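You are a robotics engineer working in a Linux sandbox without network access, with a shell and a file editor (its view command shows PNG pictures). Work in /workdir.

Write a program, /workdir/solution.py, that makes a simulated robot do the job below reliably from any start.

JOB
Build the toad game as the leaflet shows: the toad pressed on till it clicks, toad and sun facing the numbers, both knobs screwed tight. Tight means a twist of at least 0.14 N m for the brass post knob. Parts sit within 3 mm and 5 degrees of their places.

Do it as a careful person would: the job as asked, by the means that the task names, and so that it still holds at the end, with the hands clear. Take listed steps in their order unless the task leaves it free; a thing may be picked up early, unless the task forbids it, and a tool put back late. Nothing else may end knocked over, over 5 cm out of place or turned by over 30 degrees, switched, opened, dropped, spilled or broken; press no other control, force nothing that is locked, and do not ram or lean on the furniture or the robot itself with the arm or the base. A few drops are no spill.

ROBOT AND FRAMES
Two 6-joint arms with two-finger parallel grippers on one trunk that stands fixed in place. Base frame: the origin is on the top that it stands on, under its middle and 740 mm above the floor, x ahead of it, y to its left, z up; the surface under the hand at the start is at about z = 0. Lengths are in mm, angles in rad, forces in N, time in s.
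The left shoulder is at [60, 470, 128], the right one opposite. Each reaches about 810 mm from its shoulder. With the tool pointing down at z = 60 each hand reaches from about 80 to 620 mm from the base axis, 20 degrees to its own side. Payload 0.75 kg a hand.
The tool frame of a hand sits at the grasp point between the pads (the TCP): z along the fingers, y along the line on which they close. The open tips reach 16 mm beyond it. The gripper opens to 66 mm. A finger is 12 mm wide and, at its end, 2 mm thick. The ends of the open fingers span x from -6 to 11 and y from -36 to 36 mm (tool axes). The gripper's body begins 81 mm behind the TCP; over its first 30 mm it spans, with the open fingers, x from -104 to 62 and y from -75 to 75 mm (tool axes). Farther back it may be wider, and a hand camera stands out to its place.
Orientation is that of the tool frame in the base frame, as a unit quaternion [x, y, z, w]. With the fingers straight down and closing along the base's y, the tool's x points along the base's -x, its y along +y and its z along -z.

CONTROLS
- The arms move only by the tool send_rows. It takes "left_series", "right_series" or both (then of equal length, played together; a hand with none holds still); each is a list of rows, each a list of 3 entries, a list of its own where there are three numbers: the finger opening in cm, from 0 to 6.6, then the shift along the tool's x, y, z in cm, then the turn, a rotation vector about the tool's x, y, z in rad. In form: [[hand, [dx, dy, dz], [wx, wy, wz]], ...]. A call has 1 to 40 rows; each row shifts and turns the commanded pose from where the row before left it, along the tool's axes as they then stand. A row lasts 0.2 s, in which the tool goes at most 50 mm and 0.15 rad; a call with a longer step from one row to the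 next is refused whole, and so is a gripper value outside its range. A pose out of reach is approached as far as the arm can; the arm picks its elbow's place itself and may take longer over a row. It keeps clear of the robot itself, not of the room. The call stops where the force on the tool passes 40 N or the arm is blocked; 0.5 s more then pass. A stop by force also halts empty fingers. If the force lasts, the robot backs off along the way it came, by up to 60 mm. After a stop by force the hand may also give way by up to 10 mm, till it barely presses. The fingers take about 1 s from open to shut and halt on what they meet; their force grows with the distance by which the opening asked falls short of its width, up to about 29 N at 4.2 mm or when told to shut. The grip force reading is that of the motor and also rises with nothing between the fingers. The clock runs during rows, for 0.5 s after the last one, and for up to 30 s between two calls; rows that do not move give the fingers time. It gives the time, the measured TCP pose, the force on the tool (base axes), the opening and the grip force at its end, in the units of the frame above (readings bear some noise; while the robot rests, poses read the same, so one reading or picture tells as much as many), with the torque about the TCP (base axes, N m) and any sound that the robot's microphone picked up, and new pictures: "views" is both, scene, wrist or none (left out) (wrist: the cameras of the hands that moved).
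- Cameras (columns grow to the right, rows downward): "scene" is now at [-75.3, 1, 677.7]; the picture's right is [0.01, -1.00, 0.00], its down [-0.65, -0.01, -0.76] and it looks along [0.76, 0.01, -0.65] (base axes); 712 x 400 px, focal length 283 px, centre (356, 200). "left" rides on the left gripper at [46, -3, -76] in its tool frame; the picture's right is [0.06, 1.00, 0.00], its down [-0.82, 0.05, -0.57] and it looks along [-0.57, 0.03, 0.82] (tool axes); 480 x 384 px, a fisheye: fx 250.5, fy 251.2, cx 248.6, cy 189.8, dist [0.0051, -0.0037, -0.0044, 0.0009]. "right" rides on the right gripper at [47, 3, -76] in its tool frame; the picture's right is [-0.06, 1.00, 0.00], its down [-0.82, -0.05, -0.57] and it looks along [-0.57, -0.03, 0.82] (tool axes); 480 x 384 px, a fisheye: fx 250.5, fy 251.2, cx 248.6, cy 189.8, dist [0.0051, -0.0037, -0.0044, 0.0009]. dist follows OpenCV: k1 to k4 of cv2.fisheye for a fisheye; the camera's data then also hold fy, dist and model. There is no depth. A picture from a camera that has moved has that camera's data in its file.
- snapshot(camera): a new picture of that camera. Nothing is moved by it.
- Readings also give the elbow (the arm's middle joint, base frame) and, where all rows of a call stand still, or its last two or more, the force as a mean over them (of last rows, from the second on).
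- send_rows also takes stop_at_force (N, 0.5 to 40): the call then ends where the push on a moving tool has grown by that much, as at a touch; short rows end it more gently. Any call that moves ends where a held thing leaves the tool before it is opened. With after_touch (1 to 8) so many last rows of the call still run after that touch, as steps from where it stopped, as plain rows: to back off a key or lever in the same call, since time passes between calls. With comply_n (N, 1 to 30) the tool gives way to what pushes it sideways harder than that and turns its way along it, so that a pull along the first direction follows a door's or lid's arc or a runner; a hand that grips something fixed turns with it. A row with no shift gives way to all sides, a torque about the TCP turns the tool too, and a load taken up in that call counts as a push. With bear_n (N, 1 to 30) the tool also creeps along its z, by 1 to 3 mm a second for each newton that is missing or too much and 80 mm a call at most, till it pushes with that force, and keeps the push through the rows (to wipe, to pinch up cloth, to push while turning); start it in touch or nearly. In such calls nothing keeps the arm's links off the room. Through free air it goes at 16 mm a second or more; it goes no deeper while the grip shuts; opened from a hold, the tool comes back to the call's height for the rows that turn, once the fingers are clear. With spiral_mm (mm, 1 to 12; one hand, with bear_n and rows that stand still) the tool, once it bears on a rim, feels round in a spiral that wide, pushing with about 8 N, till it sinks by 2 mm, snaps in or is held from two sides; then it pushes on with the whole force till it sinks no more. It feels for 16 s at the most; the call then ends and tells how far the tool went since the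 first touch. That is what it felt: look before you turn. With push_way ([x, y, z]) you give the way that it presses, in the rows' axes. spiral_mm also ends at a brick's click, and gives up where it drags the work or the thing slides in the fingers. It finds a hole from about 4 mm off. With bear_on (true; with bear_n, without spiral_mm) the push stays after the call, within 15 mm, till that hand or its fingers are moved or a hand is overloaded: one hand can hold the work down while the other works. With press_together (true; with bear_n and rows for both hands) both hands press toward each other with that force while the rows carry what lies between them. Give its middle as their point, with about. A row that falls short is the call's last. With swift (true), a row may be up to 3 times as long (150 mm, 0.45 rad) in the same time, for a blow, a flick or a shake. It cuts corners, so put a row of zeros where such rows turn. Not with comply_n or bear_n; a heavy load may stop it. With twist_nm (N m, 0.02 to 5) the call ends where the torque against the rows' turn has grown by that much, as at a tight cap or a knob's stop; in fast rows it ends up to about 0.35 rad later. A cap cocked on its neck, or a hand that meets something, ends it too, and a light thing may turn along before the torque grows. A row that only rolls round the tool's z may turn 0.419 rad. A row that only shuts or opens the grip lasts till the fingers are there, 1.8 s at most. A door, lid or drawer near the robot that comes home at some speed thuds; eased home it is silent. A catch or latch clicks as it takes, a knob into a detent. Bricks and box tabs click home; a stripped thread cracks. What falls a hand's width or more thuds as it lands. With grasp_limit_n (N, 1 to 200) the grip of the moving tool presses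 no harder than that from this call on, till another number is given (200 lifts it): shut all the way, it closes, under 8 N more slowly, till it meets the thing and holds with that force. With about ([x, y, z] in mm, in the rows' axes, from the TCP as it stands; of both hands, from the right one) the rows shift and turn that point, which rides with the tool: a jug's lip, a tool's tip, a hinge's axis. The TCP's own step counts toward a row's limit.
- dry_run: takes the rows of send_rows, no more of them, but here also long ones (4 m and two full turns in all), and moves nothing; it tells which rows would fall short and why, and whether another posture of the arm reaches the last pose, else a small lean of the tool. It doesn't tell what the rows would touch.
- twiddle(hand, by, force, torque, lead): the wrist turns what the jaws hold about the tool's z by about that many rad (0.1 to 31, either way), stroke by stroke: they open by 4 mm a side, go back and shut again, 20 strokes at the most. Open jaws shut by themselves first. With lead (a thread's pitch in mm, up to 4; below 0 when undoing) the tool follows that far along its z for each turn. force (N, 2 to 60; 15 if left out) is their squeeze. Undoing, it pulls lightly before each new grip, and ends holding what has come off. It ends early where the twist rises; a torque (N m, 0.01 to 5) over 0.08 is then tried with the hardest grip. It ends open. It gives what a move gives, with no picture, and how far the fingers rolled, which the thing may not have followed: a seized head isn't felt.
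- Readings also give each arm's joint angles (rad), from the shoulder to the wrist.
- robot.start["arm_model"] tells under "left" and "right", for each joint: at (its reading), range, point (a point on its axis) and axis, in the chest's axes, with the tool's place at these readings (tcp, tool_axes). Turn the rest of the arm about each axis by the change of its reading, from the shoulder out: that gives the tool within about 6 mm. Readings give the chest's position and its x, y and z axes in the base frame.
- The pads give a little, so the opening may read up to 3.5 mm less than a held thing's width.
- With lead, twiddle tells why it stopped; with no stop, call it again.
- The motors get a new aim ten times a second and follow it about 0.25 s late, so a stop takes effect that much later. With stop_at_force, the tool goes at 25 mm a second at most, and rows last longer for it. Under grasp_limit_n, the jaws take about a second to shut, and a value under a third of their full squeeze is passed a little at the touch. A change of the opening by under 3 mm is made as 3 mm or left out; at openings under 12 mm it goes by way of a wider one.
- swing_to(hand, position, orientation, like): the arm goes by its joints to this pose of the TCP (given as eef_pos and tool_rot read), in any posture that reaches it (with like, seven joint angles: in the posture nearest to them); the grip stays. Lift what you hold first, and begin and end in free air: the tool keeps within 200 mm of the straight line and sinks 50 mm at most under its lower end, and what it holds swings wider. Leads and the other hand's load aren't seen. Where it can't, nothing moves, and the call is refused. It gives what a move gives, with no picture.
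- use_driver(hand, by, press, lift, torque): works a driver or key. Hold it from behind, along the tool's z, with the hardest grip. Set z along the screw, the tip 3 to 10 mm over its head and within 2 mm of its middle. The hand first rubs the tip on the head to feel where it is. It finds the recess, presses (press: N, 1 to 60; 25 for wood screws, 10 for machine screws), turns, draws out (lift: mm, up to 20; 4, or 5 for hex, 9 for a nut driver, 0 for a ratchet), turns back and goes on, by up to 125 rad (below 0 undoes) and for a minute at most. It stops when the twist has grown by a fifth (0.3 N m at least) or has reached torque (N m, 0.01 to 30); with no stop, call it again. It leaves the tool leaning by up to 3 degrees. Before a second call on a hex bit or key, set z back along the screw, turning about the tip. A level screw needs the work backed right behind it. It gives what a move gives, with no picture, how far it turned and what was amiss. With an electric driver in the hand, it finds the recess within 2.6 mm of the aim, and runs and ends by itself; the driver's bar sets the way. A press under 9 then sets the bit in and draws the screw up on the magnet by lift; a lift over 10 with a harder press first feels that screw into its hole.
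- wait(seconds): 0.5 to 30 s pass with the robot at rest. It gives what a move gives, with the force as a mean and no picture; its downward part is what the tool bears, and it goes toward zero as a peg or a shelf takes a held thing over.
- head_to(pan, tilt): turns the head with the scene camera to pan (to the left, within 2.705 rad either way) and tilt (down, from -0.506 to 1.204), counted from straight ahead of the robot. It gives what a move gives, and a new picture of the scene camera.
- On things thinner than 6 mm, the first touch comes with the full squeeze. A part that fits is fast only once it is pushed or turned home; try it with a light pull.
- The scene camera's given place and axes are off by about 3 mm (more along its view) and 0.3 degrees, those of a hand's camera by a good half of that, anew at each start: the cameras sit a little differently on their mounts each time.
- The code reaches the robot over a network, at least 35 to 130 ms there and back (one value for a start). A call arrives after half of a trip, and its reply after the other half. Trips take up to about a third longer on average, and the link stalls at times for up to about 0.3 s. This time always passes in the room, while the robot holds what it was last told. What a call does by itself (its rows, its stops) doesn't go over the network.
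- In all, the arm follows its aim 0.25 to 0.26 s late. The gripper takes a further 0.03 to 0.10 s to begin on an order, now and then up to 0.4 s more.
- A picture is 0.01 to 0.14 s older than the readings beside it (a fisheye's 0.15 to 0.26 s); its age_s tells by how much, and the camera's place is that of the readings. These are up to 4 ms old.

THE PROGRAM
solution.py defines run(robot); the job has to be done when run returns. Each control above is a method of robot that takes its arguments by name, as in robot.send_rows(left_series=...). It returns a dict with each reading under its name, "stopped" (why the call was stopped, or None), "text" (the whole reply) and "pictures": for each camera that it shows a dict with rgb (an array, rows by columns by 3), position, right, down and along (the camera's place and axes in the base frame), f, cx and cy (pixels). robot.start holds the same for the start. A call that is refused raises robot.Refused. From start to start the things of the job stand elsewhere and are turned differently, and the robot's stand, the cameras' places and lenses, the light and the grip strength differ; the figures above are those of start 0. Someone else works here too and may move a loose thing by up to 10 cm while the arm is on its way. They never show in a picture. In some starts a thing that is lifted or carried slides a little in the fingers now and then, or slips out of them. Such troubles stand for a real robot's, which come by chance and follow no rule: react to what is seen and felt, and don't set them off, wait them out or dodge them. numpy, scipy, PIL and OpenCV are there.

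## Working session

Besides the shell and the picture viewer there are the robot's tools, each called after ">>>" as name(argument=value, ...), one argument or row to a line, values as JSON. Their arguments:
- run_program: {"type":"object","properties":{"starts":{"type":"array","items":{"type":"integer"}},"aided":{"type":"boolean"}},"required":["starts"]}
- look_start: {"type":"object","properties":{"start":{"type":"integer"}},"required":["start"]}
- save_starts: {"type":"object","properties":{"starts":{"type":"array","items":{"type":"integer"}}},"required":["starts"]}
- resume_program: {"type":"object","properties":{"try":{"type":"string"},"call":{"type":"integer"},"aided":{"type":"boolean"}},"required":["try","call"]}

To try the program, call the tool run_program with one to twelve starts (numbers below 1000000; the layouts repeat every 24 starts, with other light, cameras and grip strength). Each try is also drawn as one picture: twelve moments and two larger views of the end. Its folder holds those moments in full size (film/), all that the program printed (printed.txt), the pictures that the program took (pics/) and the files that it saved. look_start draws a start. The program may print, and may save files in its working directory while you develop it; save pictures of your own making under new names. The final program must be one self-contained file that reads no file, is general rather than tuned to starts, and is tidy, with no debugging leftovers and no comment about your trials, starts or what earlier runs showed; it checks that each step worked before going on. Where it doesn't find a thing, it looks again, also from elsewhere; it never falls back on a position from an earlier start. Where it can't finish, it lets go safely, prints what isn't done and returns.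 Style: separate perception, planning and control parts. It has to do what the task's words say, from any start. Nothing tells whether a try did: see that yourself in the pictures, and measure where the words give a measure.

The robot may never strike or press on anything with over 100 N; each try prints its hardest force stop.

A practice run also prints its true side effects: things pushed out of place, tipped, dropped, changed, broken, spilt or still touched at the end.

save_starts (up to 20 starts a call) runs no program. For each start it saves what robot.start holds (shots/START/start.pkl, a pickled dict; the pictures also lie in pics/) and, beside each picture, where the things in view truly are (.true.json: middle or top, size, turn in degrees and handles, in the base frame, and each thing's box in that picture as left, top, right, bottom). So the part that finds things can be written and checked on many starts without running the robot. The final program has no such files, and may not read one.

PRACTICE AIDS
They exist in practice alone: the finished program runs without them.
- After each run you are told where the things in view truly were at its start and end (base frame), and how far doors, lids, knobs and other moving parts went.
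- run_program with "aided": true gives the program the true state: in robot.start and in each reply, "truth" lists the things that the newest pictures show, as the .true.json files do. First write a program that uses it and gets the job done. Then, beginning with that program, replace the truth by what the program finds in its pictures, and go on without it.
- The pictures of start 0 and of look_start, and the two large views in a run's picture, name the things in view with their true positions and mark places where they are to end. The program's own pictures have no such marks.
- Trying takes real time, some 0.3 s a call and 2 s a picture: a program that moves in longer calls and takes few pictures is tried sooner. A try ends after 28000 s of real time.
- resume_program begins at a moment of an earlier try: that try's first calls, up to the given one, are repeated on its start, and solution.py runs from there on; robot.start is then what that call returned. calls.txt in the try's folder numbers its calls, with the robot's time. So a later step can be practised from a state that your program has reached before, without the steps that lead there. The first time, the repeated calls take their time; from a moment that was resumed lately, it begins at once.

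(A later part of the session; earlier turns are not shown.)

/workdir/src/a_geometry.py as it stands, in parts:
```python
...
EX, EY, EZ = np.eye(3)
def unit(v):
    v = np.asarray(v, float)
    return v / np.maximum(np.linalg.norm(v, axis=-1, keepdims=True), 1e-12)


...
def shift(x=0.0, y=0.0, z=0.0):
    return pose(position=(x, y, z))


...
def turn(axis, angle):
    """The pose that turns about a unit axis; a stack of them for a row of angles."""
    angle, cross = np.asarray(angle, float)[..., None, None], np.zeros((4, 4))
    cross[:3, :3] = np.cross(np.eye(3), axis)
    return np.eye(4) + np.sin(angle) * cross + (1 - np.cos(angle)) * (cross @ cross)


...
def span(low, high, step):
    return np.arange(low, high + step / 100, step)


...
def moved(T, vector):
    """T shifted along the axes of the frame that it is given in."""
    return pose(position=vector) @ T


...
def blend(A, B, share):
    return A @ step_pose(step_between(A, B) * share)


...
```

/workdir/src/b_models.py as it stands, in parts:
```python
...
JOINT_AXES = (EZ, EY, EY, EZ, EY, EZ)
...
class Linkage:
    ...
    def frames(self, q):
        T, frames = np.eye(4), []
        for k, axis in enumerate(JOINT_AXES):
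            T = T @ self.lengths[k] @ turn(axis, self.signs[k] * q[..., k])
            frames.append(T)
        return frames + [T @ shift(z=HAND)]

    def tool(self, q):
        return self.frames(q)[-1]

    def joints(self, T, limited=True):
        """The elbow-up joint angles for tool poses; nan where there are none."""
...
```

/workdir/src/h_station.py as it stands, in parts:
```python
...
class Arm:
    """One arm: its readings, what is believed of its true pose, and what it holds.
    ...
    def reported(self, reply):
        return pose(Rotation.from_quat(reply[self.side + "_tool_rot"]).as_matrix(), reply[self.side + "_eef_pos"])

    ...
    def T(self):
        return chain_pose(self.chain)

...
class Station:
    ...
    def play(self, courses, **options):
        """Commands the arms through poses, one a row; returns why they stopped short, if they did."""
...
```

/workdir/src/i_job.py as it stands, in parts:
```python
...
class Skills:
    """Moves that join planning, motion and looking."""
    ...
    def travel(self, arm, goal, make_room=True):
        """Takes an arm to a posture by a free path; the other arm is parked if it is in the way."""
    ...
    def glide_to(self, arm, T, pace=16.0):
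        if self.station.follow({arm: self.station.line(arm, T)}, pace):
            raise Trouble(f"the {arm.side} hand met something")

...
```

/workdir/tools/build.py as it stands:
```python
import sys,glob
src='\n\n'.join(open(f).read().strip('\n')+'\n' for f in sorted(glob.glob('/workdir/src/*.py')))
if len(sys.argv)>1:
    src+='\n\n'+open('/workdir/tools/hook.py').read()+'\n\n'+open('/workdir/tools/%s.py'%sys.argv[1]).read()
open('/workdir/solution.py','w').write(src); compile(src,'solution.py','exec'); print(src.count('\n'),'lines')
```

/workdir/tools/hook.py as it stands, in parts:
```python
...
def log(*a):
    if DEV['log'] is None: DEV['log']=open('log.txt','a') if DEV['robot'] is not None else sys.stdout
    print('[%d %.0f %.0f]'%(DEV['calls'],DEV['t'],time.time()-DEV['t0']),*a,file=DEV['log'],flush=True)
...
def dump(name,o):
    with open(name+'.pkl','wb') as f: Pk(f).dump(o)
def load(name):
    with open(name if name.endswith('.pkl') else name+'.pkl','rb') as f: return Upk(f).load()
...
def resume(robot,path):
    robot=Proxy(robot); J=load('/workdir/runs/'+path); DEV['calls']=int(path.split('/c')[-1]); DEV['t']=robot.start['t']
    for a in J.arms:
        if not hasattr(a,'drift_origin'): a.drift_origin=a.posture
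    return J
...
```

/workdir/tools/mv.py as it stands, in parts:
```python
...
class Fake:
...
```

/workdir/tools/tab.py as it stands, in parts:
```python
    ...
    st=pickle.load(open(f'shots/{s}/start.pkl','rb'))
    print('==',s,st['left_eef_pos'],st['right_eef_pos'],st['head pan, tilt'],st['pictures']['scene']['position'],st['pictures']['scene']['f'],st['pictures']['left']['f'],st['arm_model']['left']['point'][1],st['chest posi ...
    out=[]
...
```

View /workdir/view/a.png

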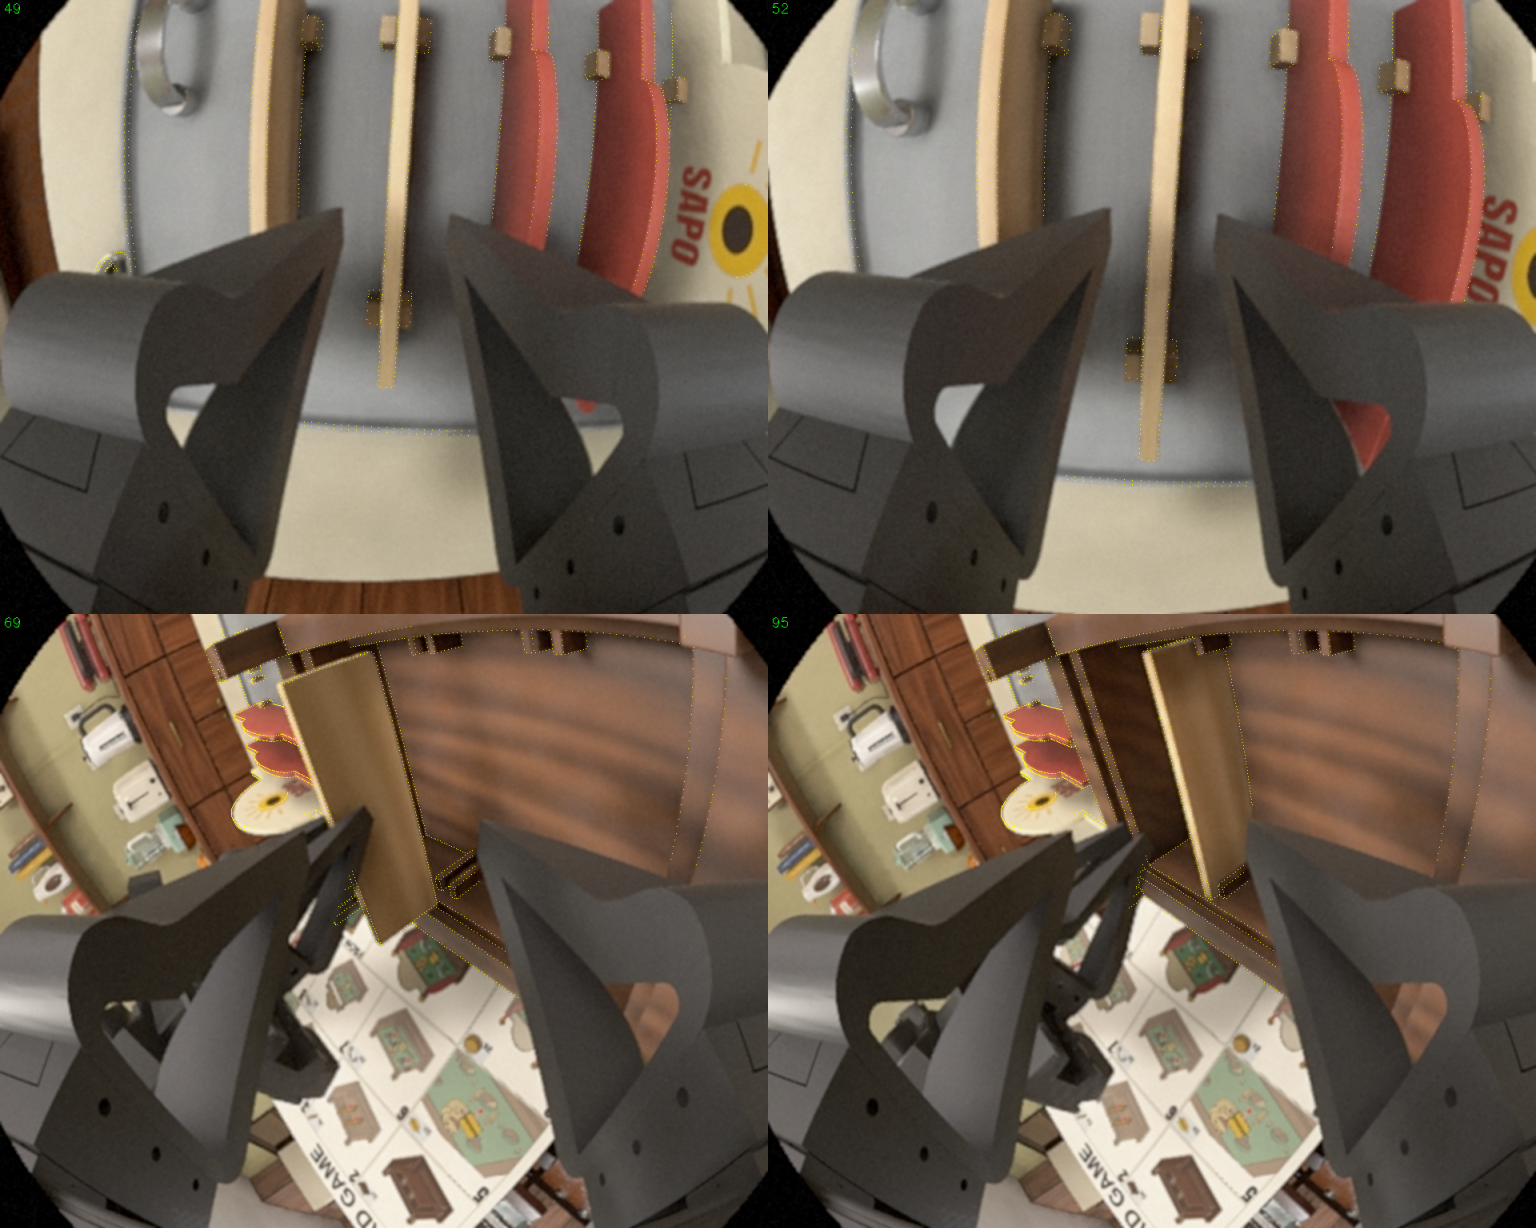

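```bash
cd /workdir && cat > tools/x_fric.py <<'EOF'
def run(robot):
    J=resume(robot,'014_start0/c64'); st=J.station; arm=J.arms[0]; rec=[]
    J.glide_to(arm,moved(arm.T,25*EZ)); base=arm.linkage.joints(arm.commanded,limited=False); base=arm.read-arm.SAG
    def go(q,rows=1):
        q0=arm.linkage.joints(arm.commanded,limited=False)
        st.play({arm:list(arm.linkage.tool(np.linspace(q0,q,rows+1)[1:]))}); rec.append((DEV['t'],q.copy(),arm.read.copy(),np.delete(st.reply['left_joint angles'],2)))
    amp=arm.FRICTION+0.006
    go(base-amp,4)
    for s in list(np.linspace(-1,1,15)[1:])+[1,1,1]+list(np.linspace(1,-1,15)[1:])+[-1,-1]: go(base+s*amp)
    for rows in (1,3,8):
        for s in (1,1,-1,-1): go(base+s*amp,rows if s!=rec[-1][1][0] else 1)
    dump('fric',(base,amp,rec))
    for t,q,r,j in rec: log('%.1f'%t,np.round((q-base)*1000,1),np.round((r-base-arm.SAG)*1000,1))
EOF
python3 tools/build.py x_fric
```

```text
2116 lines
```

>>> resume_program(
  try="014_start0",
  call=64,
)

```text
start 0: the program ran to its end; ended at 226 s after 47 calls; force stops 0; side effects: sapo divider is still touched; picture: runs/015_start0/film.png
truly, at the start (base frame, mm): toad game cabinet middle [525.0, 2.0, 59.0], turned 90.0 degrees; cream sun board middle [357.0, 319.0, 58.0], turned 83.0 degrees; red side board middle [402.0, 314.0, 32.0], turned 83.0 degrees; red side board middle [448.0, 309.0, 32.0], turned 83.0 degrees; pale divider middle [494.0, 303.0, 28.0], turned 83.0 degrees; pale divider middle [539.0, 298.0, 28.0], turned 83.0 degrees; green deck middle [433.0, -282.0, 40.0], turned 89.0 degrees; yellow paddle wheel middle [578.0, -283.0, 16.0], turned 89.0 degrees; chrome bridge middle [585.0, 232.0, 23.0], turned 83.0 degrees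; chrome bridge middle [627.0, 351.0, 22.0], turned -53.0 degrees; brass toad middle [582.0, -202.0, 34.0], turned 89.0 degrees; brass post knob middle [498.0, -455.0, 9.0], turned 142.0 degrees; brass post knob middle [621.0, -445.0, 9.0], turned -131.0 degrees; toad game leaflet middle [171.0, 116.0, 133.0], turned 94.0 degrees; grey parts tray middle [483.0, -283.0, 12.0], turned 89.0 degrees; grey parts tray middle [478.0, 305.0, 10.0], turned 83.0 degrees
truly, at the end (base frame, mm): toad game cabinet middle [432.0, 13.0, 59.0], turned 91.0 degrees; cream sun board middle [356.0, 319.0, 58.0], turned 83.0 degrees; red side board middle [402.0, 314.0, 32.0], turned 83.0 degrees; red side board middle [448.0, 309.0, 32.0], turned 83.0 degrees; pale divider middle [434.0, 48.0, 123.0], turned -179.0 degrees; pale divider middle [539.0, 298.0, 28.0], turned 83.0 degrees; green deck middle [433.0, -282.0, 40.0], turned 89.0 degrees; yellow paddle wheel middle [578.0, -283.0, 16.0], turned 89.0 degrees; chrome bridge middle [585.0, 232.0, 23.0], turned 83.0 degrees; chrome bridge middle [626.0, 351.0, 22.0], turned -52.0 degrees; brass toad middle [582.0, -202.0, 34.0], turned 89.0 degrees; brass post knob middle [498.0, -455.0, 9.0], turned 142.0 degrees; brass post knob middle [621.0, -445.0, 9.0], turned -131.0 degrees; grey parts tray middle [483.0, -283.0, 12.0], turned 89.0 degrees; toad game leaflet middle [171.0, 116.0, 133.0], turned 94.0 degrees; grey parts tray middle [477.0, 305.0, 10.0], turned 83.0 degrees
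```

```bash
cd /workdir && cat runs/015_start0/log.txt | cut -c14-200
```

```text
 183.6 [ -9.  -19.  -15.  -10.2 -10.5  -9.5] [ -6.1  -2.4 -12.8  -9.   -6.5  -6.2]
 184.4 [ -7.7 -16.3 -12.9  -8.7  -9.   -8.1] [ -6.6  -3.8 -11.2  -8.1 -11.1  -6.3]
 185.3 [ -6.4 -13.6 -10.7  -7.3  -7.5  -6.8] [ -7.   -3.3 -15.8  -5.9  -2.8  -6.1]
 186.0 [ -5.1 -10.9  -8.6  -5.8  -6.   -5.4] [ -6.8  -3.6 -11.6  -6.1  -6.6  -5.1]
 186.8 [-3.9 -8.1 -6.4 -4.4 -4.5 -4.1] [-7.2 -3.6 -3.1 -5.5 -9.5 -4.4]
 187.7 [-2.6 -5.4 -4.3 -2.9 -3.  -2.7] [-6.7 -2.8 -2.2 -5.2 -8.3 -3.9]
 188.4 [-1.3 -2.7 -2.1 -1.5 -1.5 -1.4] [-6.5 -3.9  2.2 -1.3 -3.1 -2.2]
 189.2 [0. 0. 0. 0. 0. 0.] [-5.2 -4.8  3.2 -0.3 -4.9 -2.9]
 190.0 [1.3 2.7 2.1 1.5 1.5 1.4] [-3.1 -4.   2.3  1.2 -3.1 -1.1]
 190.8 [2.6 5.4 4.3 2.9 3.  2.7] [-2.2 -4.9 13.   2.7 -8.6  1.1]
 191.5 [3.9 8.1 6.4 4.4 4.5 4.1] [ 0.3 -3.8 11.   2.8 -4.5  3.2]
 192.3 [ 5.1 10.9  8.6  5.8  6.   5.4] [ 0.7 -0.7  8.8  6.8  2.7  2.6]
 193.2 [ 6.4 13.6 10.7  7.3  7.5  6.8] [ 3.   1.1 13.6  7.3  2.3  5.5]
 193.9 [ 7.7 16.3 12.9  8.7  9.   8.1] [ 3.7  4.6 16.  11.5  7.4  7.9]
 194.8 [ 9.  19.  15.  10.2 10.5  9.5] [ 3.9  7.7 13.6 13.2  7.8  5.9]
 195.6 [ 9.  19.  15.  10.2 10.5  9.5] [ 4.2  7.2 14.9 13.1  7.1  6.4]
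 196.4 [ 9.  19.  15.  10.2 10.5  9.5] [ 4.8  8.4 13.1 11.9  9.4  6.8]
 197.1 [ 9.  19.  15.  10.2 10.5  9.5] [ 4.8  8.4 13.1 11.9  9.4  6.8]
 197.9 [ 7.7 16.3 12.9  8.7  9.   8.1] [ 4.4  7.3 15.5 12.7  3.6  7. ]
 198.7 [ 6.4 13.6 10.7  7.3  7.5  6.8] [ 4.4  7.3 15.5 12.7  3.6  7. ]
 199.6 [ 5.1 10.9  8.6  5.8  6.   5.4] [ 4.5  7.4  3.3 12.4 12.9  7.3]
 200.4 [3.9 8.1 6.4 4.4 4.5 4.1] [ 4.3  8.4  1.8  5.2 13.1  7.6]
 201.2 [2.6 5.4 4.3 2.9 3.  2.7] [ 4.3  9.4 -0.3  4.5  8.5  5.9]
 201.9 [1.3 2.7 2.1 1.5 1.5 1.4] [ 4.5  8.3 -0.8  1.1  7.5  6.4]
 202.7 [0. 0. 0. 0. 0. 0.] [ 2.4  8.  -1.   1.8  0.5  4.9]
 203.5 [-1.3 -2.7 -2.1 -1.5 -1.5 -1.4] [-1.3  8.4 -2.7  2.3  1.1  1. ]
 204.2 [-2.6 -5.4 -4.3 -2.9 -3.  -2.7] [-1.6  7.6 -1.9  0.1 -5.8 -0.5]
 205.0 [-3.9 -8.1 -6.4 -4.4 -4.5 -4.1] [-1.8  6.8 -1.6  0.1 -5.5 -0.8]
 205.8 [ -5.1 -10.9  -8.6  -5.8  -6.   -5.4] [-1.4  4.4 -3.8 -5.3 -7.4 -0.1]
 206.6 [ -6.4 -13.6 -10.7  -7.3  -7.5  -6.8] [-3.6  1.1 -7.3 -6.1 -9.3 -0.8]
 207.3 [ -7.7 -16.3 -12.9  -8.7  -9.   -8.1] [ -5.4   1.7 -11.4  -8.3  -6.   -5. ]
 208.1 [ -9.  -19.  -15.  -10.2 -10.5  -9.5] [ -6.2  -0.  -10.9  -8.7  -7.5  -3.8]
 208.9 [ -9.  -19.  -15.  -10.2 -10.5  -9.5] [ -6.5   0.6 -13.3  -8.6  -5.8  -4.4]
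 209.7 [ -9.  -19.  -15.  -10.2 -10.5  -9.5] [ -6.6  -1.5 -10.3  -9.1  -9.8  -6. ]
 210.4 [ 9.  19.  15.  10.2 10.5  9.5] [ 5.7  2.3 12.2  9.9  2.3  6. ]
 211.2 [ 9.  19.  15.  10.2 10.5  9.5] [ 6.5  4.7 13.  10.2  2.1  7. ]
 212.0 [ -9.  -19.  -15.  -10.2 -10.5  -9.5] [-8.3  0.7 -6.2 -9.1 -5.9 -3.4]
 212.7 [ -9.  -19.  -15.  -10.2 -10.5  -9.5] [-8.3 -1.7 -3.7 -9.5 -8.8 -3.1]
 213.9 [ 9.  19.  15.  10.2 10.5  9.5] [ 7.   0.3 19.1  7.1  1.2 10.1]
 215.1 [ 9.  19.  15.  10.2 10.5  9.5] [ 6.6  0.5 20.1  8.8  1.1  9.6]
 216.3 [ -9.  -19.  -15.  -10.2 -10.5  -9.5] [ -6.1  -1.4  -5.2  -7.3 -10.5  -3.1]
 217.4 [ -9.  -19.  -15.  -10.2 -10.5  -9.5] [ -6.4  -3.   -5.4  -7.4 -11.8  -5.4]
 219.7 [ 9.  19.  15.  10.2 10.5  9.5] [ 5.5  5.2 10.8 12.4  7.5  5.2]
 221.9 [ 9.  19.  15.  10.2 10.5  9.5] [ 5.6  4.1 17.  12.7  5.4  5.9]
 224.1 [ -9.  -19.  -15.  -10.2 -10.5  -9.5] [-5.8 -1.4 -9.2 -8.  -2.2 -3.9]
 226.2 [ -9.  -19.  -15.  -10.2 -10.5  -9.5] [ -6.   -1.8 -11.9  -8.3  -2.   -4.4]
```

```bash
cd /workdir && cat > tools/t19.py <<'EOF'
exec(open('/workdir/tools/mv.py').read())
base,amp,rec=load('/workdir/runs/015_start0/fric'); L=Skills(Fake(0)).arms[0].linkage; T0=L.tool(base); print(base)
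for t,q,r,j in rec[:36]: print(np.round((q-base)*1000,1),np.round((j-base-Arm.SAG)*1000,0),np.round((j-r)*1000,1),np.round(L.tool(r)[:3,3]-T0[:3,3],1),np.round(L.tool(j)[:3,3]-T0[:3,3],1))
EOF
python3 tools/t19.py; cat runs/014_start0/pics/082_right.json; grep -n "send_rows" runs/015_start0/calls.txt | tail -2
```

```text
[ 0.92  0.62  0.94 -0.19  1.41 -2.22]
[ -9.  -19.  -15.  -10.2 -10.5  -9.5] [ -6.  -1. -15.  -7.  -7.  -6.] [-0.3  1.7 -2.5  2.  -0.5  0. ] [ 5.3  1.5 -7.2] [ 5.5  0.8 -7.4]
[ -7.7 -16.3 -12.9  -8.7  -9.   -8.1] [ -6.  -2. -15.  -9.  -9.  -6.] [ 0.2  2.2 -4.1 -0.9  2.1  0.1] [ 5.7  1.1 -6.8] [ 6.   0.8 -6.7]
[ -6.4 -13.6 -10.7  -7.3  -7.5  -6.8] [ -6.  -2. -18.  -7.  -3.  -6.] [ 0.6  1.7 -2.5 -1.1 -0.2 -0.1] [ 5.1  1.6 -5.9] [ 5.4  1.  -5.9]
[ -5.1 -10.9  -8.6  -5.8  -6.   -5.4] [ -6.  -2. -13.  -7.  -5.  -6.] [ 0.4  2.  -1.7 -0.9  1.6 -1. ] [ 5.   1.6 -7. ] [ 5.   1.5 -7.5]
[-3.9 -8.1 -6.4 -4.4 -4.5 -4.1] [-6. -2. -5. -5. -9. -6.] [ 0.8  1.9 -2.2  0.5  0.5 -1.8] [ 4.4  2.5 -9.8] [  4.2   1.8 -10.1]
[-2.6 -5.4 -4.3 -2.9 -3.  -2.7] [ -6.  -2.  -3.  -5. -10.  -5.] [ 0.3  1.1 -1.1  0.2 -1.7 -1.3] [  3.9   2.6 -10.6] [  4.1   2.  -10.8]
[-1.3 -2.7 -2.1 -1.5 -1.5 -1.4] [-6. -2.  1. -2. -3. -5.] [ 0.1  2.3 -1.5 -0.7  0.1 -3. ] [  2.1   3.6 -11.7] [  2.4   3.4 -12.4]
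[0. 0. 0. 0. 0. 0.] [-4. -2.  1. -2. -3. -3.] [ 0.8  3.2 -2.5 -1.7  1.9 -0.3] [  1.5   2.9 -11.5] [  1.5   2.7 -12.4]
[1.3 2.7 2.1 1.5 1.5 1.4] [-2. -2.  1. -0. -2. -1.] [ 0.7  2.4 -1.6 -1.2  1.1 -0.1] [  0.3   2.1 -11.8] [  0.3   1.8 -12.5]
[2.6 5.4 4.3 2.9 3.  2.7] [-1. -2.  9.  2. -7.  2.] [ 0.8  3.3 -4.3 -0.7  1.6  0.7] [ -1.    2.4 -14.7] [ -0.8   1.7 -15.1]
[3.9 8.1 6.4 4.4 4.5 4.1] [ 1. -2.  9.  2. -5.  2.] [ 0.3  2.2 -2.3 -0.8 -0.5 -1.4] [ -2.3   1.8 -14.8] [ -1.9   1.3 -15.2]
[ 5.1 10.9  8.6  5.8  6.   5.4] [ 1. -1.  9.  7. -0.  4.] [-0.1  0.1 -0.   0.2 -2.7  1.3] [ -3.6   2.  -16.1] [ -3.3   1.5 -16. ]
[ 6.4 13.6 10.7  7.3  7.5  6.8] [ 5. -1. 15.  7. -2.  6.] [ 1.6 -1.7  1.1 -0.3 -4.3  0.3] [ -5.2   1.8 -18.7] [ -5.4   0.7 -17.9]
[ 7.7 16.3 12.9  8.7  9.   8.1] [ 5.  6. 15. 10.  7.  8.] [ 0.9  1.7 -1.2 -1.5 -0.5 -0. ] [ -7.    2.3 -21.7] [ -6.9   1.8 -22.1]
[ 9.  19.  15.  10.2 10.5  9.5] [ 5.  8. 13. 12.  7.  8.] [ 0.7  0.6 -0.9 -1.2 -0.8  1.9] [ -7.1   1.7 -22.7] [ -7.    1.3 -22.7]
[ 9.  19.  15.  10.2 10.5  9.5] [ 5.  8. 13. 12.  7.  8.] [ 0.4  1.2 -2.2 -1.1 -0.1  1.5] [ -7.3   1.7 -22.8] [ -7.    1.3 -22.7]
[ 9.  19.  15.  10.2 10.5  9.5] [ 5.  8. 13. 12.  7.  8.] [-0.2 -0.  -0.4  0.1 -2.4  1. ] [ -7.4   1.7 -22.9] [ -7.    1.3 -22.7]
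[ 9.  19.  15.  10.2 10.5  9.5] [ 6.  8. 13. 12.  7.  8.] [ 0.8 -0.  -0.4  0.1 -2.4  1. ] [ -7.4   1.7 -22.9] [ -7.4   0.9 -22.7]
[ 7.7 16.3 12.9  8.7  9.   8.1] [ 6. 10. 13. 10.  4.  8.] [ 1.2  3.  -2.8 -2.7  0.4  0.8] [ -7.    1.2 -23. ] [ -6.8   0.7 -23.6]
[ 6.4 13.6 10.7  7.3  7.5  6.8] [ 6. 10. 13. 10.  5.  8.] [ 1.2  3.  -2.8 -2.7  1.4  0.8] [ -7.    1.2 -23. ] [ -6.9   0.8 -23.7]
[ 5.1 10.9  8.6  5.8  6.   5.4] [ 6. 10.  1. 10. 14.  8.] [ 1.1  2.9 -2.6 -2.4  1.1  0.5] [ -6.6   0.7 -19.3] [ -6.4   0.3 -20. ]
[3.9 8.1 6.4 4.4 4.5 4.1] [ 6. 10.  1.  3. 12.  8.] [ 1.3  1.9 -1.  -2.2 -1.1  0.2] [ -5.2   1.4 -19.1] [ -5.1   0.8 -19.7]
[2.6 5.4 4.3 2.9 3.  2.7] [ 5. 10.  1.  2.  7.  8.] [ 0.3  1.   1.1 -2.5 -1.5  1.9] [ -4.3   0.4 -18.8] [ -4.    0.5 -19.5]
[1.3 2.7 2.1 1.5 1.5 1.4] [ 5. 10. -1.  2.  7.  6.] [ 0.1  2.1 -0.5  0.9 -0.5 -0.6] [ -3.7   0.5 -17.9] [ -3.7   0.1 -18.9]
[0. 0. 0. 0. 0. 0.] [ 3. 10. -3.  2.  2.  6.] [ 0.2  2.4 -2.3  0.2  1.5  0.9] [ -2.1  -0.  -17.5] [ -2.1  -0.3 -18.1]
[-1.3 -2.7 -2.1 -1.5 -1.5 -1.4] [-1.  8. -3.  2. -0.  1.] [-0.1 -0.  -0.6 -0.3 -1.1 -0.2] [ -0.5   1.1 -17.2] [ -0.2   0.9 -16.9]
[-2.6 -5.4 -4.3 -2.9 -3.  -2.7] [-1.  8. -3. -2. -5.  1.] [ 0.2  0.8 -1.3 -2.1  0.8  1.4] [  0.7   0.5 -16.7] [  1.    0.5 -16.6]
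[-3.9 -8.1 -6.4 -4.4 -4.5 -4.1] [-1.  8. -3. -2. -5.  1.] [ 0.5  1.6 -1.7 -2.1  0.5  1.7] [  0.7   0.7 -16.4] [  1.    0.5 -16.6]
[ -5.1 -10.9  -8.6  -5.8  -6.   -5.4] [ -1.   8. -10.  -5.  -3.   1.] [-0.   3.9 -6.5  0.3  4.4  1. ] [  1.8   0.5 -14.1] [  2.1   0.1 -14.3]
[ -6.4 -13.6 -10.7  -7.3  -7.5  -6.8] [ -2.   3. -10.  -7.  -9.  -1.] [ 1.2  2.2 -3.  -0.9  0.3 -0.4] [  3.5   0.6 -11. ] [  3.5  -0.2 -11.2]
[ -7.7 -16.3 -12.9  -8.7  -9.   -8.1] [ -4.   1. -12.  -9.  -9.  -5.] [ 1.  -0.4 -0.9 -0.7 -3.  -0.1] [  4.7   1.4 -10. ] [ 4.9  0.5 -9.3]
[ -9.  -19.  -15.  -10.2 -10.5  -9.5] [ -6.   1. -12.  -9.  -9.  -5.] [-0.2  1.4 -1.4 -0.3 -1.6 -1.4] [ 5.2  1.6 -9.1] [ 5.7  1.2 -9.3]
[ -9.  -19.  -15.  -10.2 -10.5  -9.5] [ -6.  -1. -12.  -9.  -9.  -5.] [ 0.1 -1.2  1.  -0.4 -3.2 -0.7] [ 5.4  1.6 -8.7] [ 5.7  1.2 -8.2]
[ -9.  -19.  -15.  -10.2 -10.5  -9.5] [ -6.  -1. -13.  -9.  -9.  -6.] [ 0.2  0.8 -2.9  0.1  0.8 -0.2] [ 5.6  1.5 -8.4] [ 5.8  1.1 -7.9]
[ 9.  19.  15.  10.2 10.5  9.5] [ 6.  5.  9. 10.  4.  4.] [-0.1  3.1 -3.5  0.1  1.7 -2.2] [ -6.6   0.3 -19. ] [ -6.3   0.  -19.6]
[ 9.  19.  15.  10.2 10.5  9.5] [ 6.  6.  9. 10.  4.  6.] [-0.8  1.7 -4.3 -0.2  1.9 -1.2] [ -7.    0.1 -20.6] [ -6.3   0.  -20.1]
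{"position": [527.4, -113.2, 165.0], "right": [-0.2762, -0.6049, -0.7469], "down": [-0.698, -0.408, 0.5885], "along": [-0.6607, 0.6839, -0.3096], "f": 250.5, "cx": 248.6, "cy": 189.8, "fy": 251.2, "dist": [0.0051, -0.0037, -0.0044, 0.0009], "model": "fisheye", "age_s": 0.21}110:110 224.1 s send_rows
111:111 226.2 s send_rows
```

```bash
cd /workdir && cat > tools/x_fric.py <<'EOF'
def run(robot):
    J=resume(robot,'014_start0/c64'); st=J.station; arm=J.arms[0]; rec=[]
    J.glide_to(arm,moved(arm.T,25*EZ)); base=arm.read-arm.SAG; T0=arm.linkage.tool(base); out=unit((T0[:3,3]-arm.linkage.shoulder)*(1,1,0)); side=np.cross(EZ,out); B=np.array([out,side,EZ])
    def go(T,tag,rows=1):
        A=arm.commanded; st.play({arm:[blend(A,T,(k+1)/rows) for k in range(rows)]}); j=np.delete(st.reply['left_joint angles'],2)
        log(tag,np.round(B@(T[:3,3]-T0[:3,3]),2),np.round(B@(np.array(st.reply['left_eef_pos'])-arm.linkage.tool(base+arm.SAG)[:3,3]),1),np.round((j-base-arm.SAG)*1000).astype(int))
    go(T0,'mid')
    for k in range(8): go(moved(T0,out*0.01*(k+1)),'tiny')
    for k in range(3): go(moved(T0,out*0.01*(k%2)),'tiny10',10)
    for rep in range(2):
        for s in list(span(0.4,2.8,0.4))+list(span(0,2.4,0.4)[::-1]): go(moved(T0,out*s),'rad')
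EOF
python3 tools/build.py x_fric
```

```text
2114 lines
```

>>> resume_program(
  try="014_start0",
  call=64,
)

```text
start 0: the program ran to its end; ended at 219 s after 41 calls; force stops 0; side effects: sapo divider is still touched; picture: runs/016_start0/film.png
truly, at the start (base frame, mm): toad game cabinet middle [525.0, 2.0, 59.0], turned 90.0 degrees; cream sun board middle [357.0, 319.0, 58.0], turned 83.0 degrees; red side board middle [402.0, 314.0, 32.0], turned 83.0 degrees; red side board middle [448.0, 309.0, 32.0], turned 83.0 degrees; pale divider middle [494.0, 303.0, 28.0], turned 83.0 degrees; pale divider middle [539.0, 298.0, 28.0], turned 83.0 degrees; green deck middle [433.0, -282.0, 40.0], turned 89.0 degrees; yellow paddle wheel middle [578.0, -283.0, 16.0], turned 89.0 degrees; chrome bridge middle [585.0, 232.0, 23.0], turned 83.0 degrees; chrome bridge middle [627.0, 351.0, 22.0], turned -53.0 degrees; brass toad middle [582.0, -202.0, 34.0], turned 89.0 degrees; brass post knob middle [498.0, -455.0, 9.0], turned 142.0 degrees; brass post knob middle [621.0, -445.0, 9.0], turned -131.0 degrees; toad game leaflet middle [171.0, 116.0, 133.0], turned 94.0 degrees; grey parts tray middle [483.0, -283.0, 12.0], turned 89.0 degrees; grey parts tray middle [478.0, 305.0, 10.0], turned 83.0 degrees
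truly, at the end (base frame, mm): toad game cabinet middle [432.0, 13.0, 59.0], turned 91.0 degrees; cream sun board middle [356.0, 319.0, 58.0], turned 83.0 degrees; red side board middle [402.0, 314.0, 32.0], turned 83.0 degrees; red side board middle [448.0, 309.0, 32.0], turned 83.0 degrees; pale divider middle [430.0, 47.0, 120.0], turned -179.0 degrees; pale divider middle [539.0, 298.0, 28.0], turned 83.0 degrees; green deck middle [433.0, -282.0, 40.0], turned 89.0 degrees; yellow paddle wheel middle [578.0, -283.0, 16.0], turned 89.0 degrees; chrome bridge middle [585.0, 232.0, 23.0], turned 83.0 degrees; chrome bridge middle [626.0, 351.0, 22.0], turned -52.0 degrees; brass toad middle [582.0, -202.0, 34.0], turned 89.0 degrees; brass post knob middle [498.0, -455.0, 9.0], turned 142.0 degrees; brass post knob middle [621.0, -445.0, 9.0], turned -131.0 degrees; toad game leaflet middle [171.0, 116.0, 133.0], turned 94.0 degrees; grey parts tray middle [483.0, -283.0, 12.0], turned 89.0 degrees; grey parts tray middle [477.0, 305.0, 10.0], turned 83.0 degrees
```

```bash
cd /workdir && cat runs/016_start0/log.txt | cut -d' ' -f4- | tr -s ' '
```

```text
mid [0. 0. 0.] [ 0.2 -0.2 -0.1] [ 1 0 0 0 -2 1]
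tiny [0.01 0. 0. ] [-0.6 -0.2 -1.5] [ 1 0 5 0 -5 1]
tiny [0.02 0. 0. ] [-0.6 -0.3 -1.6] [ 1 0 5 0 -5 1]
tiny [0.03 0. 0. ] [-0.7 -0.2 -1.6] [ 1 0 7 0 -5 1]
tiny [0.04 0. 0. ] [-0.7 -0.2 -1.6] [ 1 -2 7 0 -5 1]
tiny [0.05 0. 0. ] [-0.7 -0.2 -1.5] [ 1 -2 7 0 -7 1]
tiny [ 0.06 -0. 0. ] [-0.8 -0.1 -1.5] [ 1 -2 7 0 -7 1]
tiny [ 0.07 -0. 0. ] [-0.8 -0.1 -1.5] [ 1 -2 7 0 -7 1]
tiny [ 0.08 -0. 0. ] [-0.8 -0.1 -1.5] [ 1 -2 9 0 -7 1]
tiny10 [0. 0. 0.] [-0.8 -0.1 -1.4] [ 1 -2 9 0 -7 1]
tiny10 [0.01 0. 0. ] [-1. -0.1 -1.3] [ 1 -3 9 0 -7 1]
tiny10 [0. 0. 0.] [-1.1 -0. -1.1] [ 1 -3 10 0 -7 1]
rad [ 0.4 -0. 0. ] [-1. 0.1 -1. ] [ 1 -3 10 0 -7 1]
rad [ 0.8 -0. 0. ] [-0.6 0. -0.9] [ 1 -3 9 0 -7 1]
rad [ 1.2 -0. 0. ] [-0.6 0.1 -0.7] [ 1 -3 9 0 -7 1]
rad [ 1.6 -0. 0. ] [ 1. -0.1 3. ] [ 1 -3 -4 0 -3 1]
rad [2. 0. 0.] [1.1 0. 3.1] [ 1 -3 -4 0 -3 1]
rad [2.4 0. 0. ] [ 1.1 -0.1 3.2] [ 1 -3 -4 0 -3 1]
rad [2.8 0. 0. ] [1.2 0. 3.3] [ 1 -3 -5 0 -3 1]
rad [2.4 0. 0. ] [ 1.3 -0. 3.3] [ 1 -3 -5 0 -3 1]
rad [2. 0. 0.] [1.3 0. 3.3] [ 1 -3 -5 0 -3 1]
rad [ 1.6 -0. 0. ] [ 1.4 -0. 3.3] [ 1 -2 -5 0 -3 1]
rad [ 1.2 -0. 0. ] [1.3 0. 3.2] [ 1 -2 -5 0 -3 1]
rad [ 0.8 -0. 0. ] [1.3 0. 3.2] [-1 -2 -5 0 -3 1]
rad [ 0.4 -0. 0. ] [0.2 0.1 1.5] [-1 -2 0 0 -3 1]
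rad [0. 0. 0.] [0.3 0.1 1.3] [-1 -2 0 0 -5 1]
rad [ 0.4 -0. 0. ] [0.3 0.1 1.2] [-1 -2 2 0 -5 1]
rad [ 0.8 -0. 0. ] [0.2 0.1 1.1] [-1 -3 2 0 -5 1]
rad [ 1.2 -0. 0. ] [0.2 0.1 1.1] [-1 -3 2 0 -5 1]
rad [ 1.6 -0. 0. ] [0.4 0. 1.4] [-1 -3 0 0 -5 1]
rad [2. 0. 0.] [0.5 0.1 1.5] [-1 -2 0 0 -5 1]
rad [2.4 0. 0. ] [1.6 0. 3.5] [-1 -2 -7 0 -3 1]
rad [2.8 0. 0. ] [1.8 0.1 3.9] [-1 -2 -9 0 -2 1]
rad [2.4 0. 0. ] [1.9 0.1 4. ] [-1 -2 -9 0 -2 1]
rad [2. 0. 0.] [2. 0.1 4. ] [ -1 -2 -11 0 -2 1]
rad [ 1.6 -0. 0. ] [2. 0.1 4. ] [ -1 -2 -11 0 -2 1]
rad [ 1.2 -0. 0. ] [ 1.5 -0.1 2.8] [-1 -2 -7 0 -2 1]
rad [ 0.8 -0. 0. ] [ 1.1 -0.1 2.4] [-1 -2 -5 0 -2 1]
rad [ 0.4 -0. 0. ] [ 1.1 -0.1 2.2] [-1 -2 -4 0 -2 1]
rad [0. 0. 0.] [ 0.9 -0.1 2.1] [-1 -2 -4 0 -3 1]
```

```bash
cd /workdir && cat > tools/x_fric.py <<'EOF'
def run(robot):
    J=resume(robot,'014_start0/c64'); st=J.station; arm=J.arms[0]; out=[]; rnd=np.random.default_rng(1)
    J.glide_to(arm,moved(arm.T,35*EZ))
    for phase in range(2):
        rec=[]
        if phase: J.travel(arm,arm.linkage.joints(shift(330,190,230)@turn(EZ,1.0)@turn(EY,math.pi)))
        for k in range(14):
            u=rnd.choice([-1,1],6)*rnd.uniform(0.2,0.9,6)*arm.FRICTION; q=arm.read-arm.SAG+u
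            for i in range(3):
                st.play({arm:[arm.linkage.tool(q)]}); r=st.reply
                rec.append((r['t'],q.copy(),arm.reported(r),np.delete(r['left_joint angles'],2),r['left_force'],r['left_ft_torque']))
        out.append(rec)
    dump('fric',out)
EOF
python3 tools/build.py x_fric
cat > tools/t19.py <<'EOF'
exec(open('/workdir/tools/mv.py').read())
L=Skills(Fake(0)).arms[0].linkage
for rec in load(sys.argv[1]):
    t=np.array([r[0] for r in rec]); c=np.array([r[1] for r in rec]); q=np.array([L.joints(r[2],False) for r in rec]); j=np.array([r[3] for r in rec]); qq=(q+j-(j-q).mean(0))/2
    fr=L.frames(q[0]); tcp=fr[-1][:3,3]; Jm=np.array([np.r_[np.cross(a,tcp-F[:3,3])/1000,a] for F,ax,s in zip(fr,JOINT_AXES,L.signs) for a in [F[:3,:3]@ax*s]])
    tau=np.array([Jm@np.r_[r[4],r[5]] for r in rec]); print('q',q[0],'dt',np.diff(t).mean())
    for k in range(6):
        lag=(qq-c)[:,k]; A=np.c_[lag,np.ones(len(lag))]; p=np.linalg.lstsq(A,tau[:,k],rcond=None)[0]; res=tau[:,k]-A@p
        v=(qq[3::3,k]-qq[:-3:3,k]) ; v=(qq[5::3,k]-qq[2:-3:3,k])/(t[5::3]-t[2:-3:3]); lg=lag[4::3]; pv=np.polyfit(lg,v,1)
        print('J%d k=%.0f Nm/rad zero-force lag %.1f res %.3f (%.1f mrad) | creep tau %.1f zero at %.1f'%(k+1,p[0],-p[1]/p[0]*1000,res.std(),res.std()/abs(p[0])*1000,-1/pv[0],-pv[1]/pv[0]*1000))
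        o=np.argsort(lg); print('    lag',np.round(lg[o]*1000).astype(int),'v',np.round(v[o]*1000,1))
EOF
```

```text
2116 lines
```

>>> resume_program(
  try="014_start0",
  call=64,
)

```text
start 0: the program ran to its end; ended at 256 s after 86 calls; force stops 0; side effects: sapo divider is still touched; picture: runs/017_start0/film.png
truly, at the start (base frame, mm): toad game cabinet middle [525.0, 2.0, 59.0], turned 90.0 degrees; cream sun board middle [357.0, 319.0, 58.0], turned 83.0 degrees; red side board middle [402.0, 314.0, 32.0], turned 83.0 degrees; red side board middle [448.0, 309.0, 32.0], turned 83.0 degrees; pale divider middle [494.0, 303.0, 28.0], turned 83.0 degrees; pale divider middle [539.0, 298.0, 28.0], turned 83.0 degrees; green deck middle [433.0, -282.0, 40.0], turned 89.0 degrees; yellow paddle wheel middle [578.0, -283.0, 16.0], turned 89.0 degrees; chrome bridge middle [585.0, 232.0, 23.0], turned 83.0 degrees; chrome bridge middle [627.0, 351.0, 22.0], turned -53.0 degrees; brass toad middle [582.0, -202.0, 34.0], turned 89.0 degrees; brass post knob middle [498.0, -455.0, 9.0], turned 142.0 degrees; brass post knob middle [621.0, -445.0, 9.0], turned -131.0 degrees; toad game leaflet middle [171.0, 116.0, 133.0], turned 94.0 degrees; grey parts tray middle [483.0, -283.0, 12.0], turned 89.0 degrees; grey parts tray middle [478.0, 305.0, 10.0], turned 83.0 degrees
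truly, at the end (base frame, mm): toad game cabinet middle [432.0, 13.0, 59.0], turned 91.0 degrees; cream sun board middle [356.0, 319.0, 58.0], turned 83.0 degrees; red side board middle [402.0, 314.0, 32.0], turned 83.0 degrees; red side board middle [448.0, 309.0, 32.0], turned 83.0 degrees; pale divider middle [322.0, 195.0, 217.0], turned 59.0 degrees; pale divider middle [539.0, 298.0, 28.0], turned 83.0 degrees; green deck middle [433.0, -282.0, 40.0], turned 89.0 degrees; yellow paddle wheel middle [578.0, -283.0, 16.0], turned 89.0 degrees; chrome bridge middle [585.0, 232.0, 23.0], turned 83.0 degrees; chrome bridge middle [626.0, 351.0, 22.0], turned -52.0 degrees; brass toad middle [582.0, -202.0, 34.0], turned 89.0 degrees; brass post knob middle [498.0, -455.0, 9.0], turned 142.0 degrees; brass post knob middle [621.0, -445.0, 9.0], turned -131.0 degrees; toad game leaflet middle [171.0, 116.0, 133.0], turned 94.0 degrees; grey parts tray middle [483.0, -283.0, 12.0], turned 89.0 degrees; grey parts tray middle [477.0, 305.0, 10.0], turned 83.0 degrees
```

```bash
cd /workdir && python3 tools/t19.py runs/017_start0/fric | tr -s ' '
```

```text
q [ 0.93 0.64 0.91 -0.19 1.44 -2.22] dt 0.7707317073170737
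J1 k=35 Nm/rad zero-force lag -4.3 res 0.312 (8.9 mrad) | creep tau -56.9 zero at 4.4
 lag [-2 -1 0 0 0 1 1 1 1 2 2 2 2] v [-0.3 -0.1 -0. 0.3 0. 0. -0.4 -0. -0.1 -0.1 -0.5 0.1 0.1]
J2 k=24 Nm/rad zero-force lag 17.0 res 0.660 (27.3 mrad) | creep tau 64.7 zero at 6.7
 lag [ 8 10 11 11 14 15 23 23 25 27 27 29 29] v [-0.1 -0.2 -0.2 0.1 -0.2 0.3 0.1 -0.2 -1. -0.3 0. -0.7 -0.1]
J3 k=44 Nm/rad zero-force lag 25.9 res 1.196 (27.1 mrad) | creep tau -3.5 zero at 1.4
 lag [ 0 10 11 11 12 12 13 13 13 14 15 17 17] v [ 0.4 2.2 3.8 4.4 5.2 4. 0. -0.3 -1. 6.4 -0.2 8. 6.6]
J4 k=-6 Nm/rad zero-force lag 1.6 res 0.097 (16.2 mrad) | creep tau -25.5 zero at -15.3
 lag [-3 -2 -1 0 1 1 2 2 2 3 4 5 5] v [ 0.3 0.2 0.1 1.2 1.1 -0. 1.8 2.4 -0.5 -0.1 1.5 0.5 0.1]
J5 k=75 Nm/rad zero-force lag 6.4 res 0.897 (12.0 mrad) | creep tau -2.0 zero at 0.3
 lag [-7 -6 -5 -4 -3 -3 -3 -2 -2 1 1 1 3] v [-2.1 -5.1 -4.2 -3.4 -0.4 -1.4 -1.6 -0.8 -0.2 0.7 0.6 -0.4 0.7]
J6 k=2 Nm/rad zero-force lag 1.5 res 0.020 (8.7 mrad) | creep tau -8.5 zero at -0.1
 lag [-6 -4 -4 -3 0 1 1 1 1 1 2 3 4] v [-0.8 -0.9 -0.4 -0.1 -0.3 1. 1. 0.1 -0. -0.1 0.3 -0.2 0.4]
q [0.8 0.08 1.45 0.01 1.61 1.78] dt 0.7682926829268293
J1 k=13 Nm/rad zero-force lag 2.1 res 0.206 (15.5 mrad) | creep tau -11.6 zero at -2.0
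 lag [-3 -2 -2 -1 -1 -1 -1 0 0 1 2 2 2] v [-0.1 -0.2 0.1 0. 0.1 -0.1 0. 0.3 -0.3 1.5 0.1 0.2 0. ]
J2 k=52 Nm/rad zero-force lag 10.3 res 0.315 (6.1 mrad) | creep tau 3.4 zero at 11.1
 lag [ 8 9 11 12 12 13 14 15 16 19 21 21 21] v [ 0.2 -0.2 -0.4 -0.3 -0.4 0. -0.1 -0.1 -0.1 -2.1 -3.5 -4.6 -2.8]
J3 k=131 Nm/rad zero-force lag 15.8 res 0.569 (4.4 mrad) | creep tau 4.3 zero at 15.0
 lag [ 6 6 8 8 9 9 10 10 10 11 14 14 15] v [ 2.8 0.4 1.2 1.5 2.5 4.2 -0.1 0.4 0.1 2.7 -0.1 -0.1 -0.5]
J4 k=1 Nm/rad zero-force lag 9.6 res 0.109 (105.9 mrad) | creep tau -20.7 zero at -5.2
 lag [-3 -2 -1 -1 0 0 1 1 1 2 3 4 5] v [-0. -0.1 0.6 -0. -0.3 -1.5 1.2 1.5 2. -0. 0. 0.2 0.2]
J5 k=43 Nm/rad zero-force lag 13.6 res 0.364 (8.4 mrad) | creep tau -20.5 zero at 10.5
 lag [-4 -4 -3 -3 -2 -2 -2 -1 -1 0 2 3 3] v [-0.2 -2.7 -0.1 -0.4 -0.2 -0.6 -0.5 -0.4 0.8 -1.9 -0.6 -0.5 -0.1]
J6 k=-3 Nm/rad zero-force lag -1.9 res 0.021 (7.7 mrad) | creep tau -2.8 zero at -0.5
 lag [-2 -1 -1 0 1 1 2 2 3 3 4 4 5] v [-0.1 0.1 0. 0.3 0. 1. -0.2 -0.1 0.8 -0. 2.5 3.9 1.7]
```

```bash
cd /workdir && cat >> tools/t19.py <<'EOF'
    print('cmd(1,2,3,5) | joint reading | pose-ik')
    for i in range(0,len(t),3): print(np.round((c[i]-c[0])[[0,1,2,4]]*1000).astype(int),'|',*[np.round((j[i+m]-c[0])[[0,1,2,4]]*1000).astype(int) for m in range(3)],'|',np.round(rec[i+2][2][:3,3]-rec[i][2][:3,3],1))
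EOF
python3 tools/t19.py runs/017_start0/fric | tr -s ' ' | grep '|' | grep -v creep
```

```text
cmd(1,2,3,5) | joint reading | pose-ik
[0 0 0 0] | [ 3 14 7 0] [ 3 14 7 0] [ 3 14 7 0] | [ 0. 0. -0.2]
[ 2 -15 3 1] | [ 3 14 10 0] [ 3 14 10 0] [ 3 14 12 0] | [-0.1 0.1 0.1]
[ 3 -14 12 -4] | [ 3 12 28 -11] [ 3 12 28 -11] [ 3 12 28 -11] | [0. 0.1 0.2]
[ 5 -13 29 -15] | [ 3 12 36 -14] [ 3 12 45 -19] [ 3 11 45 -19] | [ 0. 0.8 -2.3]
[ 1 -17 45 -19] | [ 3 11 56 -21] [ 3 11 56 -21] [ 3 11 56 -21] | [0. 0. 0.3]
[ 3 1 53 -21] | [ 3 11 63 -25] [ 3 11 63 -25] [ 3 11 64 -25] | [ 0. 0.1 -0.3]
[ 0 -20 52 -25] | [ 1 11 64 -23] [ 1 11 63 -23] [ 1 11 63 -23] | [0.1 0. 0.4]
[ 1 -2 49 -22] | [ 1 9 63 -28] [ 1 11 61 -21] [ 1 11 61 -21] | [-0.7 0.3 0.3]
[ 1 -1 61 -18] | [ 1 11 71 -25] [ 1 11 71 -25] [ 1 11 71 -25] | [ 0. 0.1 -0.3]
[ 0 -14 74 -25] | [ 1 11 73 -25] [ 1 11 73 -25] [ 1 11 73 -25] | [-0.1 0.4 0. ]
[ 1 -5 72 -22] | [ 1 11 84 -28] [ 1 11 84 -26] [ 1 11 84 -26] | [-0.4 0.1 0. ]
[ -1 -1 82 -28] | [ 1 11 94 -33] [ 1 11 96 -35] [ 1 11 98 -35] | [-0.3 0.3 -0.8]
[ 3 -5 83 -37] | [ 1 11 98 -35] [ 1 11 96 -35] [ 1 11 96 -35] | [ 0.1 -0.1 0.1]
[ 0 -21 84 -35] | [ 1 9 96 -39] [ 1 9 96 -39] [ 1 9 96 -39] | [0. 0. 0.5]
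cmd(1,2,3,5) | joint reading | pose-ik
[0 0 0 0] | [ 1 22 15 5] [ 1 22 15 3] [ 1 22 15 3] | [ 0.1 -0.1 0.4]
[ 3 10 10 1] | [ 1 22 18 -2] [ 1 22 20 -2] [ 1 22 20 -2] | [-0.3 0.3 -0.6]
[ 4 8 12 -3] | [ 5 22 20 -4] [ 5 22 20 -4] [ 5 20 22 -4] | [-0.1 0. -0.1]
[ 5 7 18 -3] | [ 5 20 25 -6] [ 5 20 25 -6] [ 5 20 25 -6] | [-0.1 0.1 -0.1]
[ 3 7 27 -1] | [ 5 20 34 -6] [ 5 20 34 -6] [ 5 20 34 -6] | [-0.2 0.1 -0.2]
[ 6 -7 31 -2] | [ 5 15 37 -6] [ 5 15 37 -6] [ 5 13 37 -6] | [-0.2 0.1 0. ]
[ 8 -3 35 -5] | [ 5 13 43 -6] [ 5 13 43 -8] [ 5 13 44 -8] | [ 0. -0.1 -0.1]
[ 3 3 35 -5] | [ 5 13 44 -8] [ 5 13 44 -8] [ 5 13 44 -8] | [0. 0.1 0. ]
[ 7 -17 32 -11] | [ 5 5 44 -9] [ 5 5 44 -9] [ 5 5 44 -9] | [0. 0. 0.4]
[ 4 -27 32 -7] | [ 5 -4 43 -9] [ 5 -4 43 -9] [ 5 -6 43 -9] | [-0.1 0. 0.3]
[ 5 -29 45 -14] | [ 5 -9 50 -14] [ 5 -9 50 -14] [ 5 -11 50 -14] | [-0.1 0.1 0.1]
[ 6 -26 46 -17] | [ 5 -11 50 -14] [ 5 -11 51 -14] [ 5 -11 51 -14] | [-0.1 0.1 -0.1]
[ 3 -19 42 -17] | [ 5 -11 51 -16] [ 5 -11 51 -16] [ 5 -11 51 -16] | [ 0. 0. -0.1]
[ 7 -26 37 -13] | [ 5 -11 51 -14] [ 5 -11 51 -14] [ 5 -11 50 -14] | [0. 0. 0.4]
```

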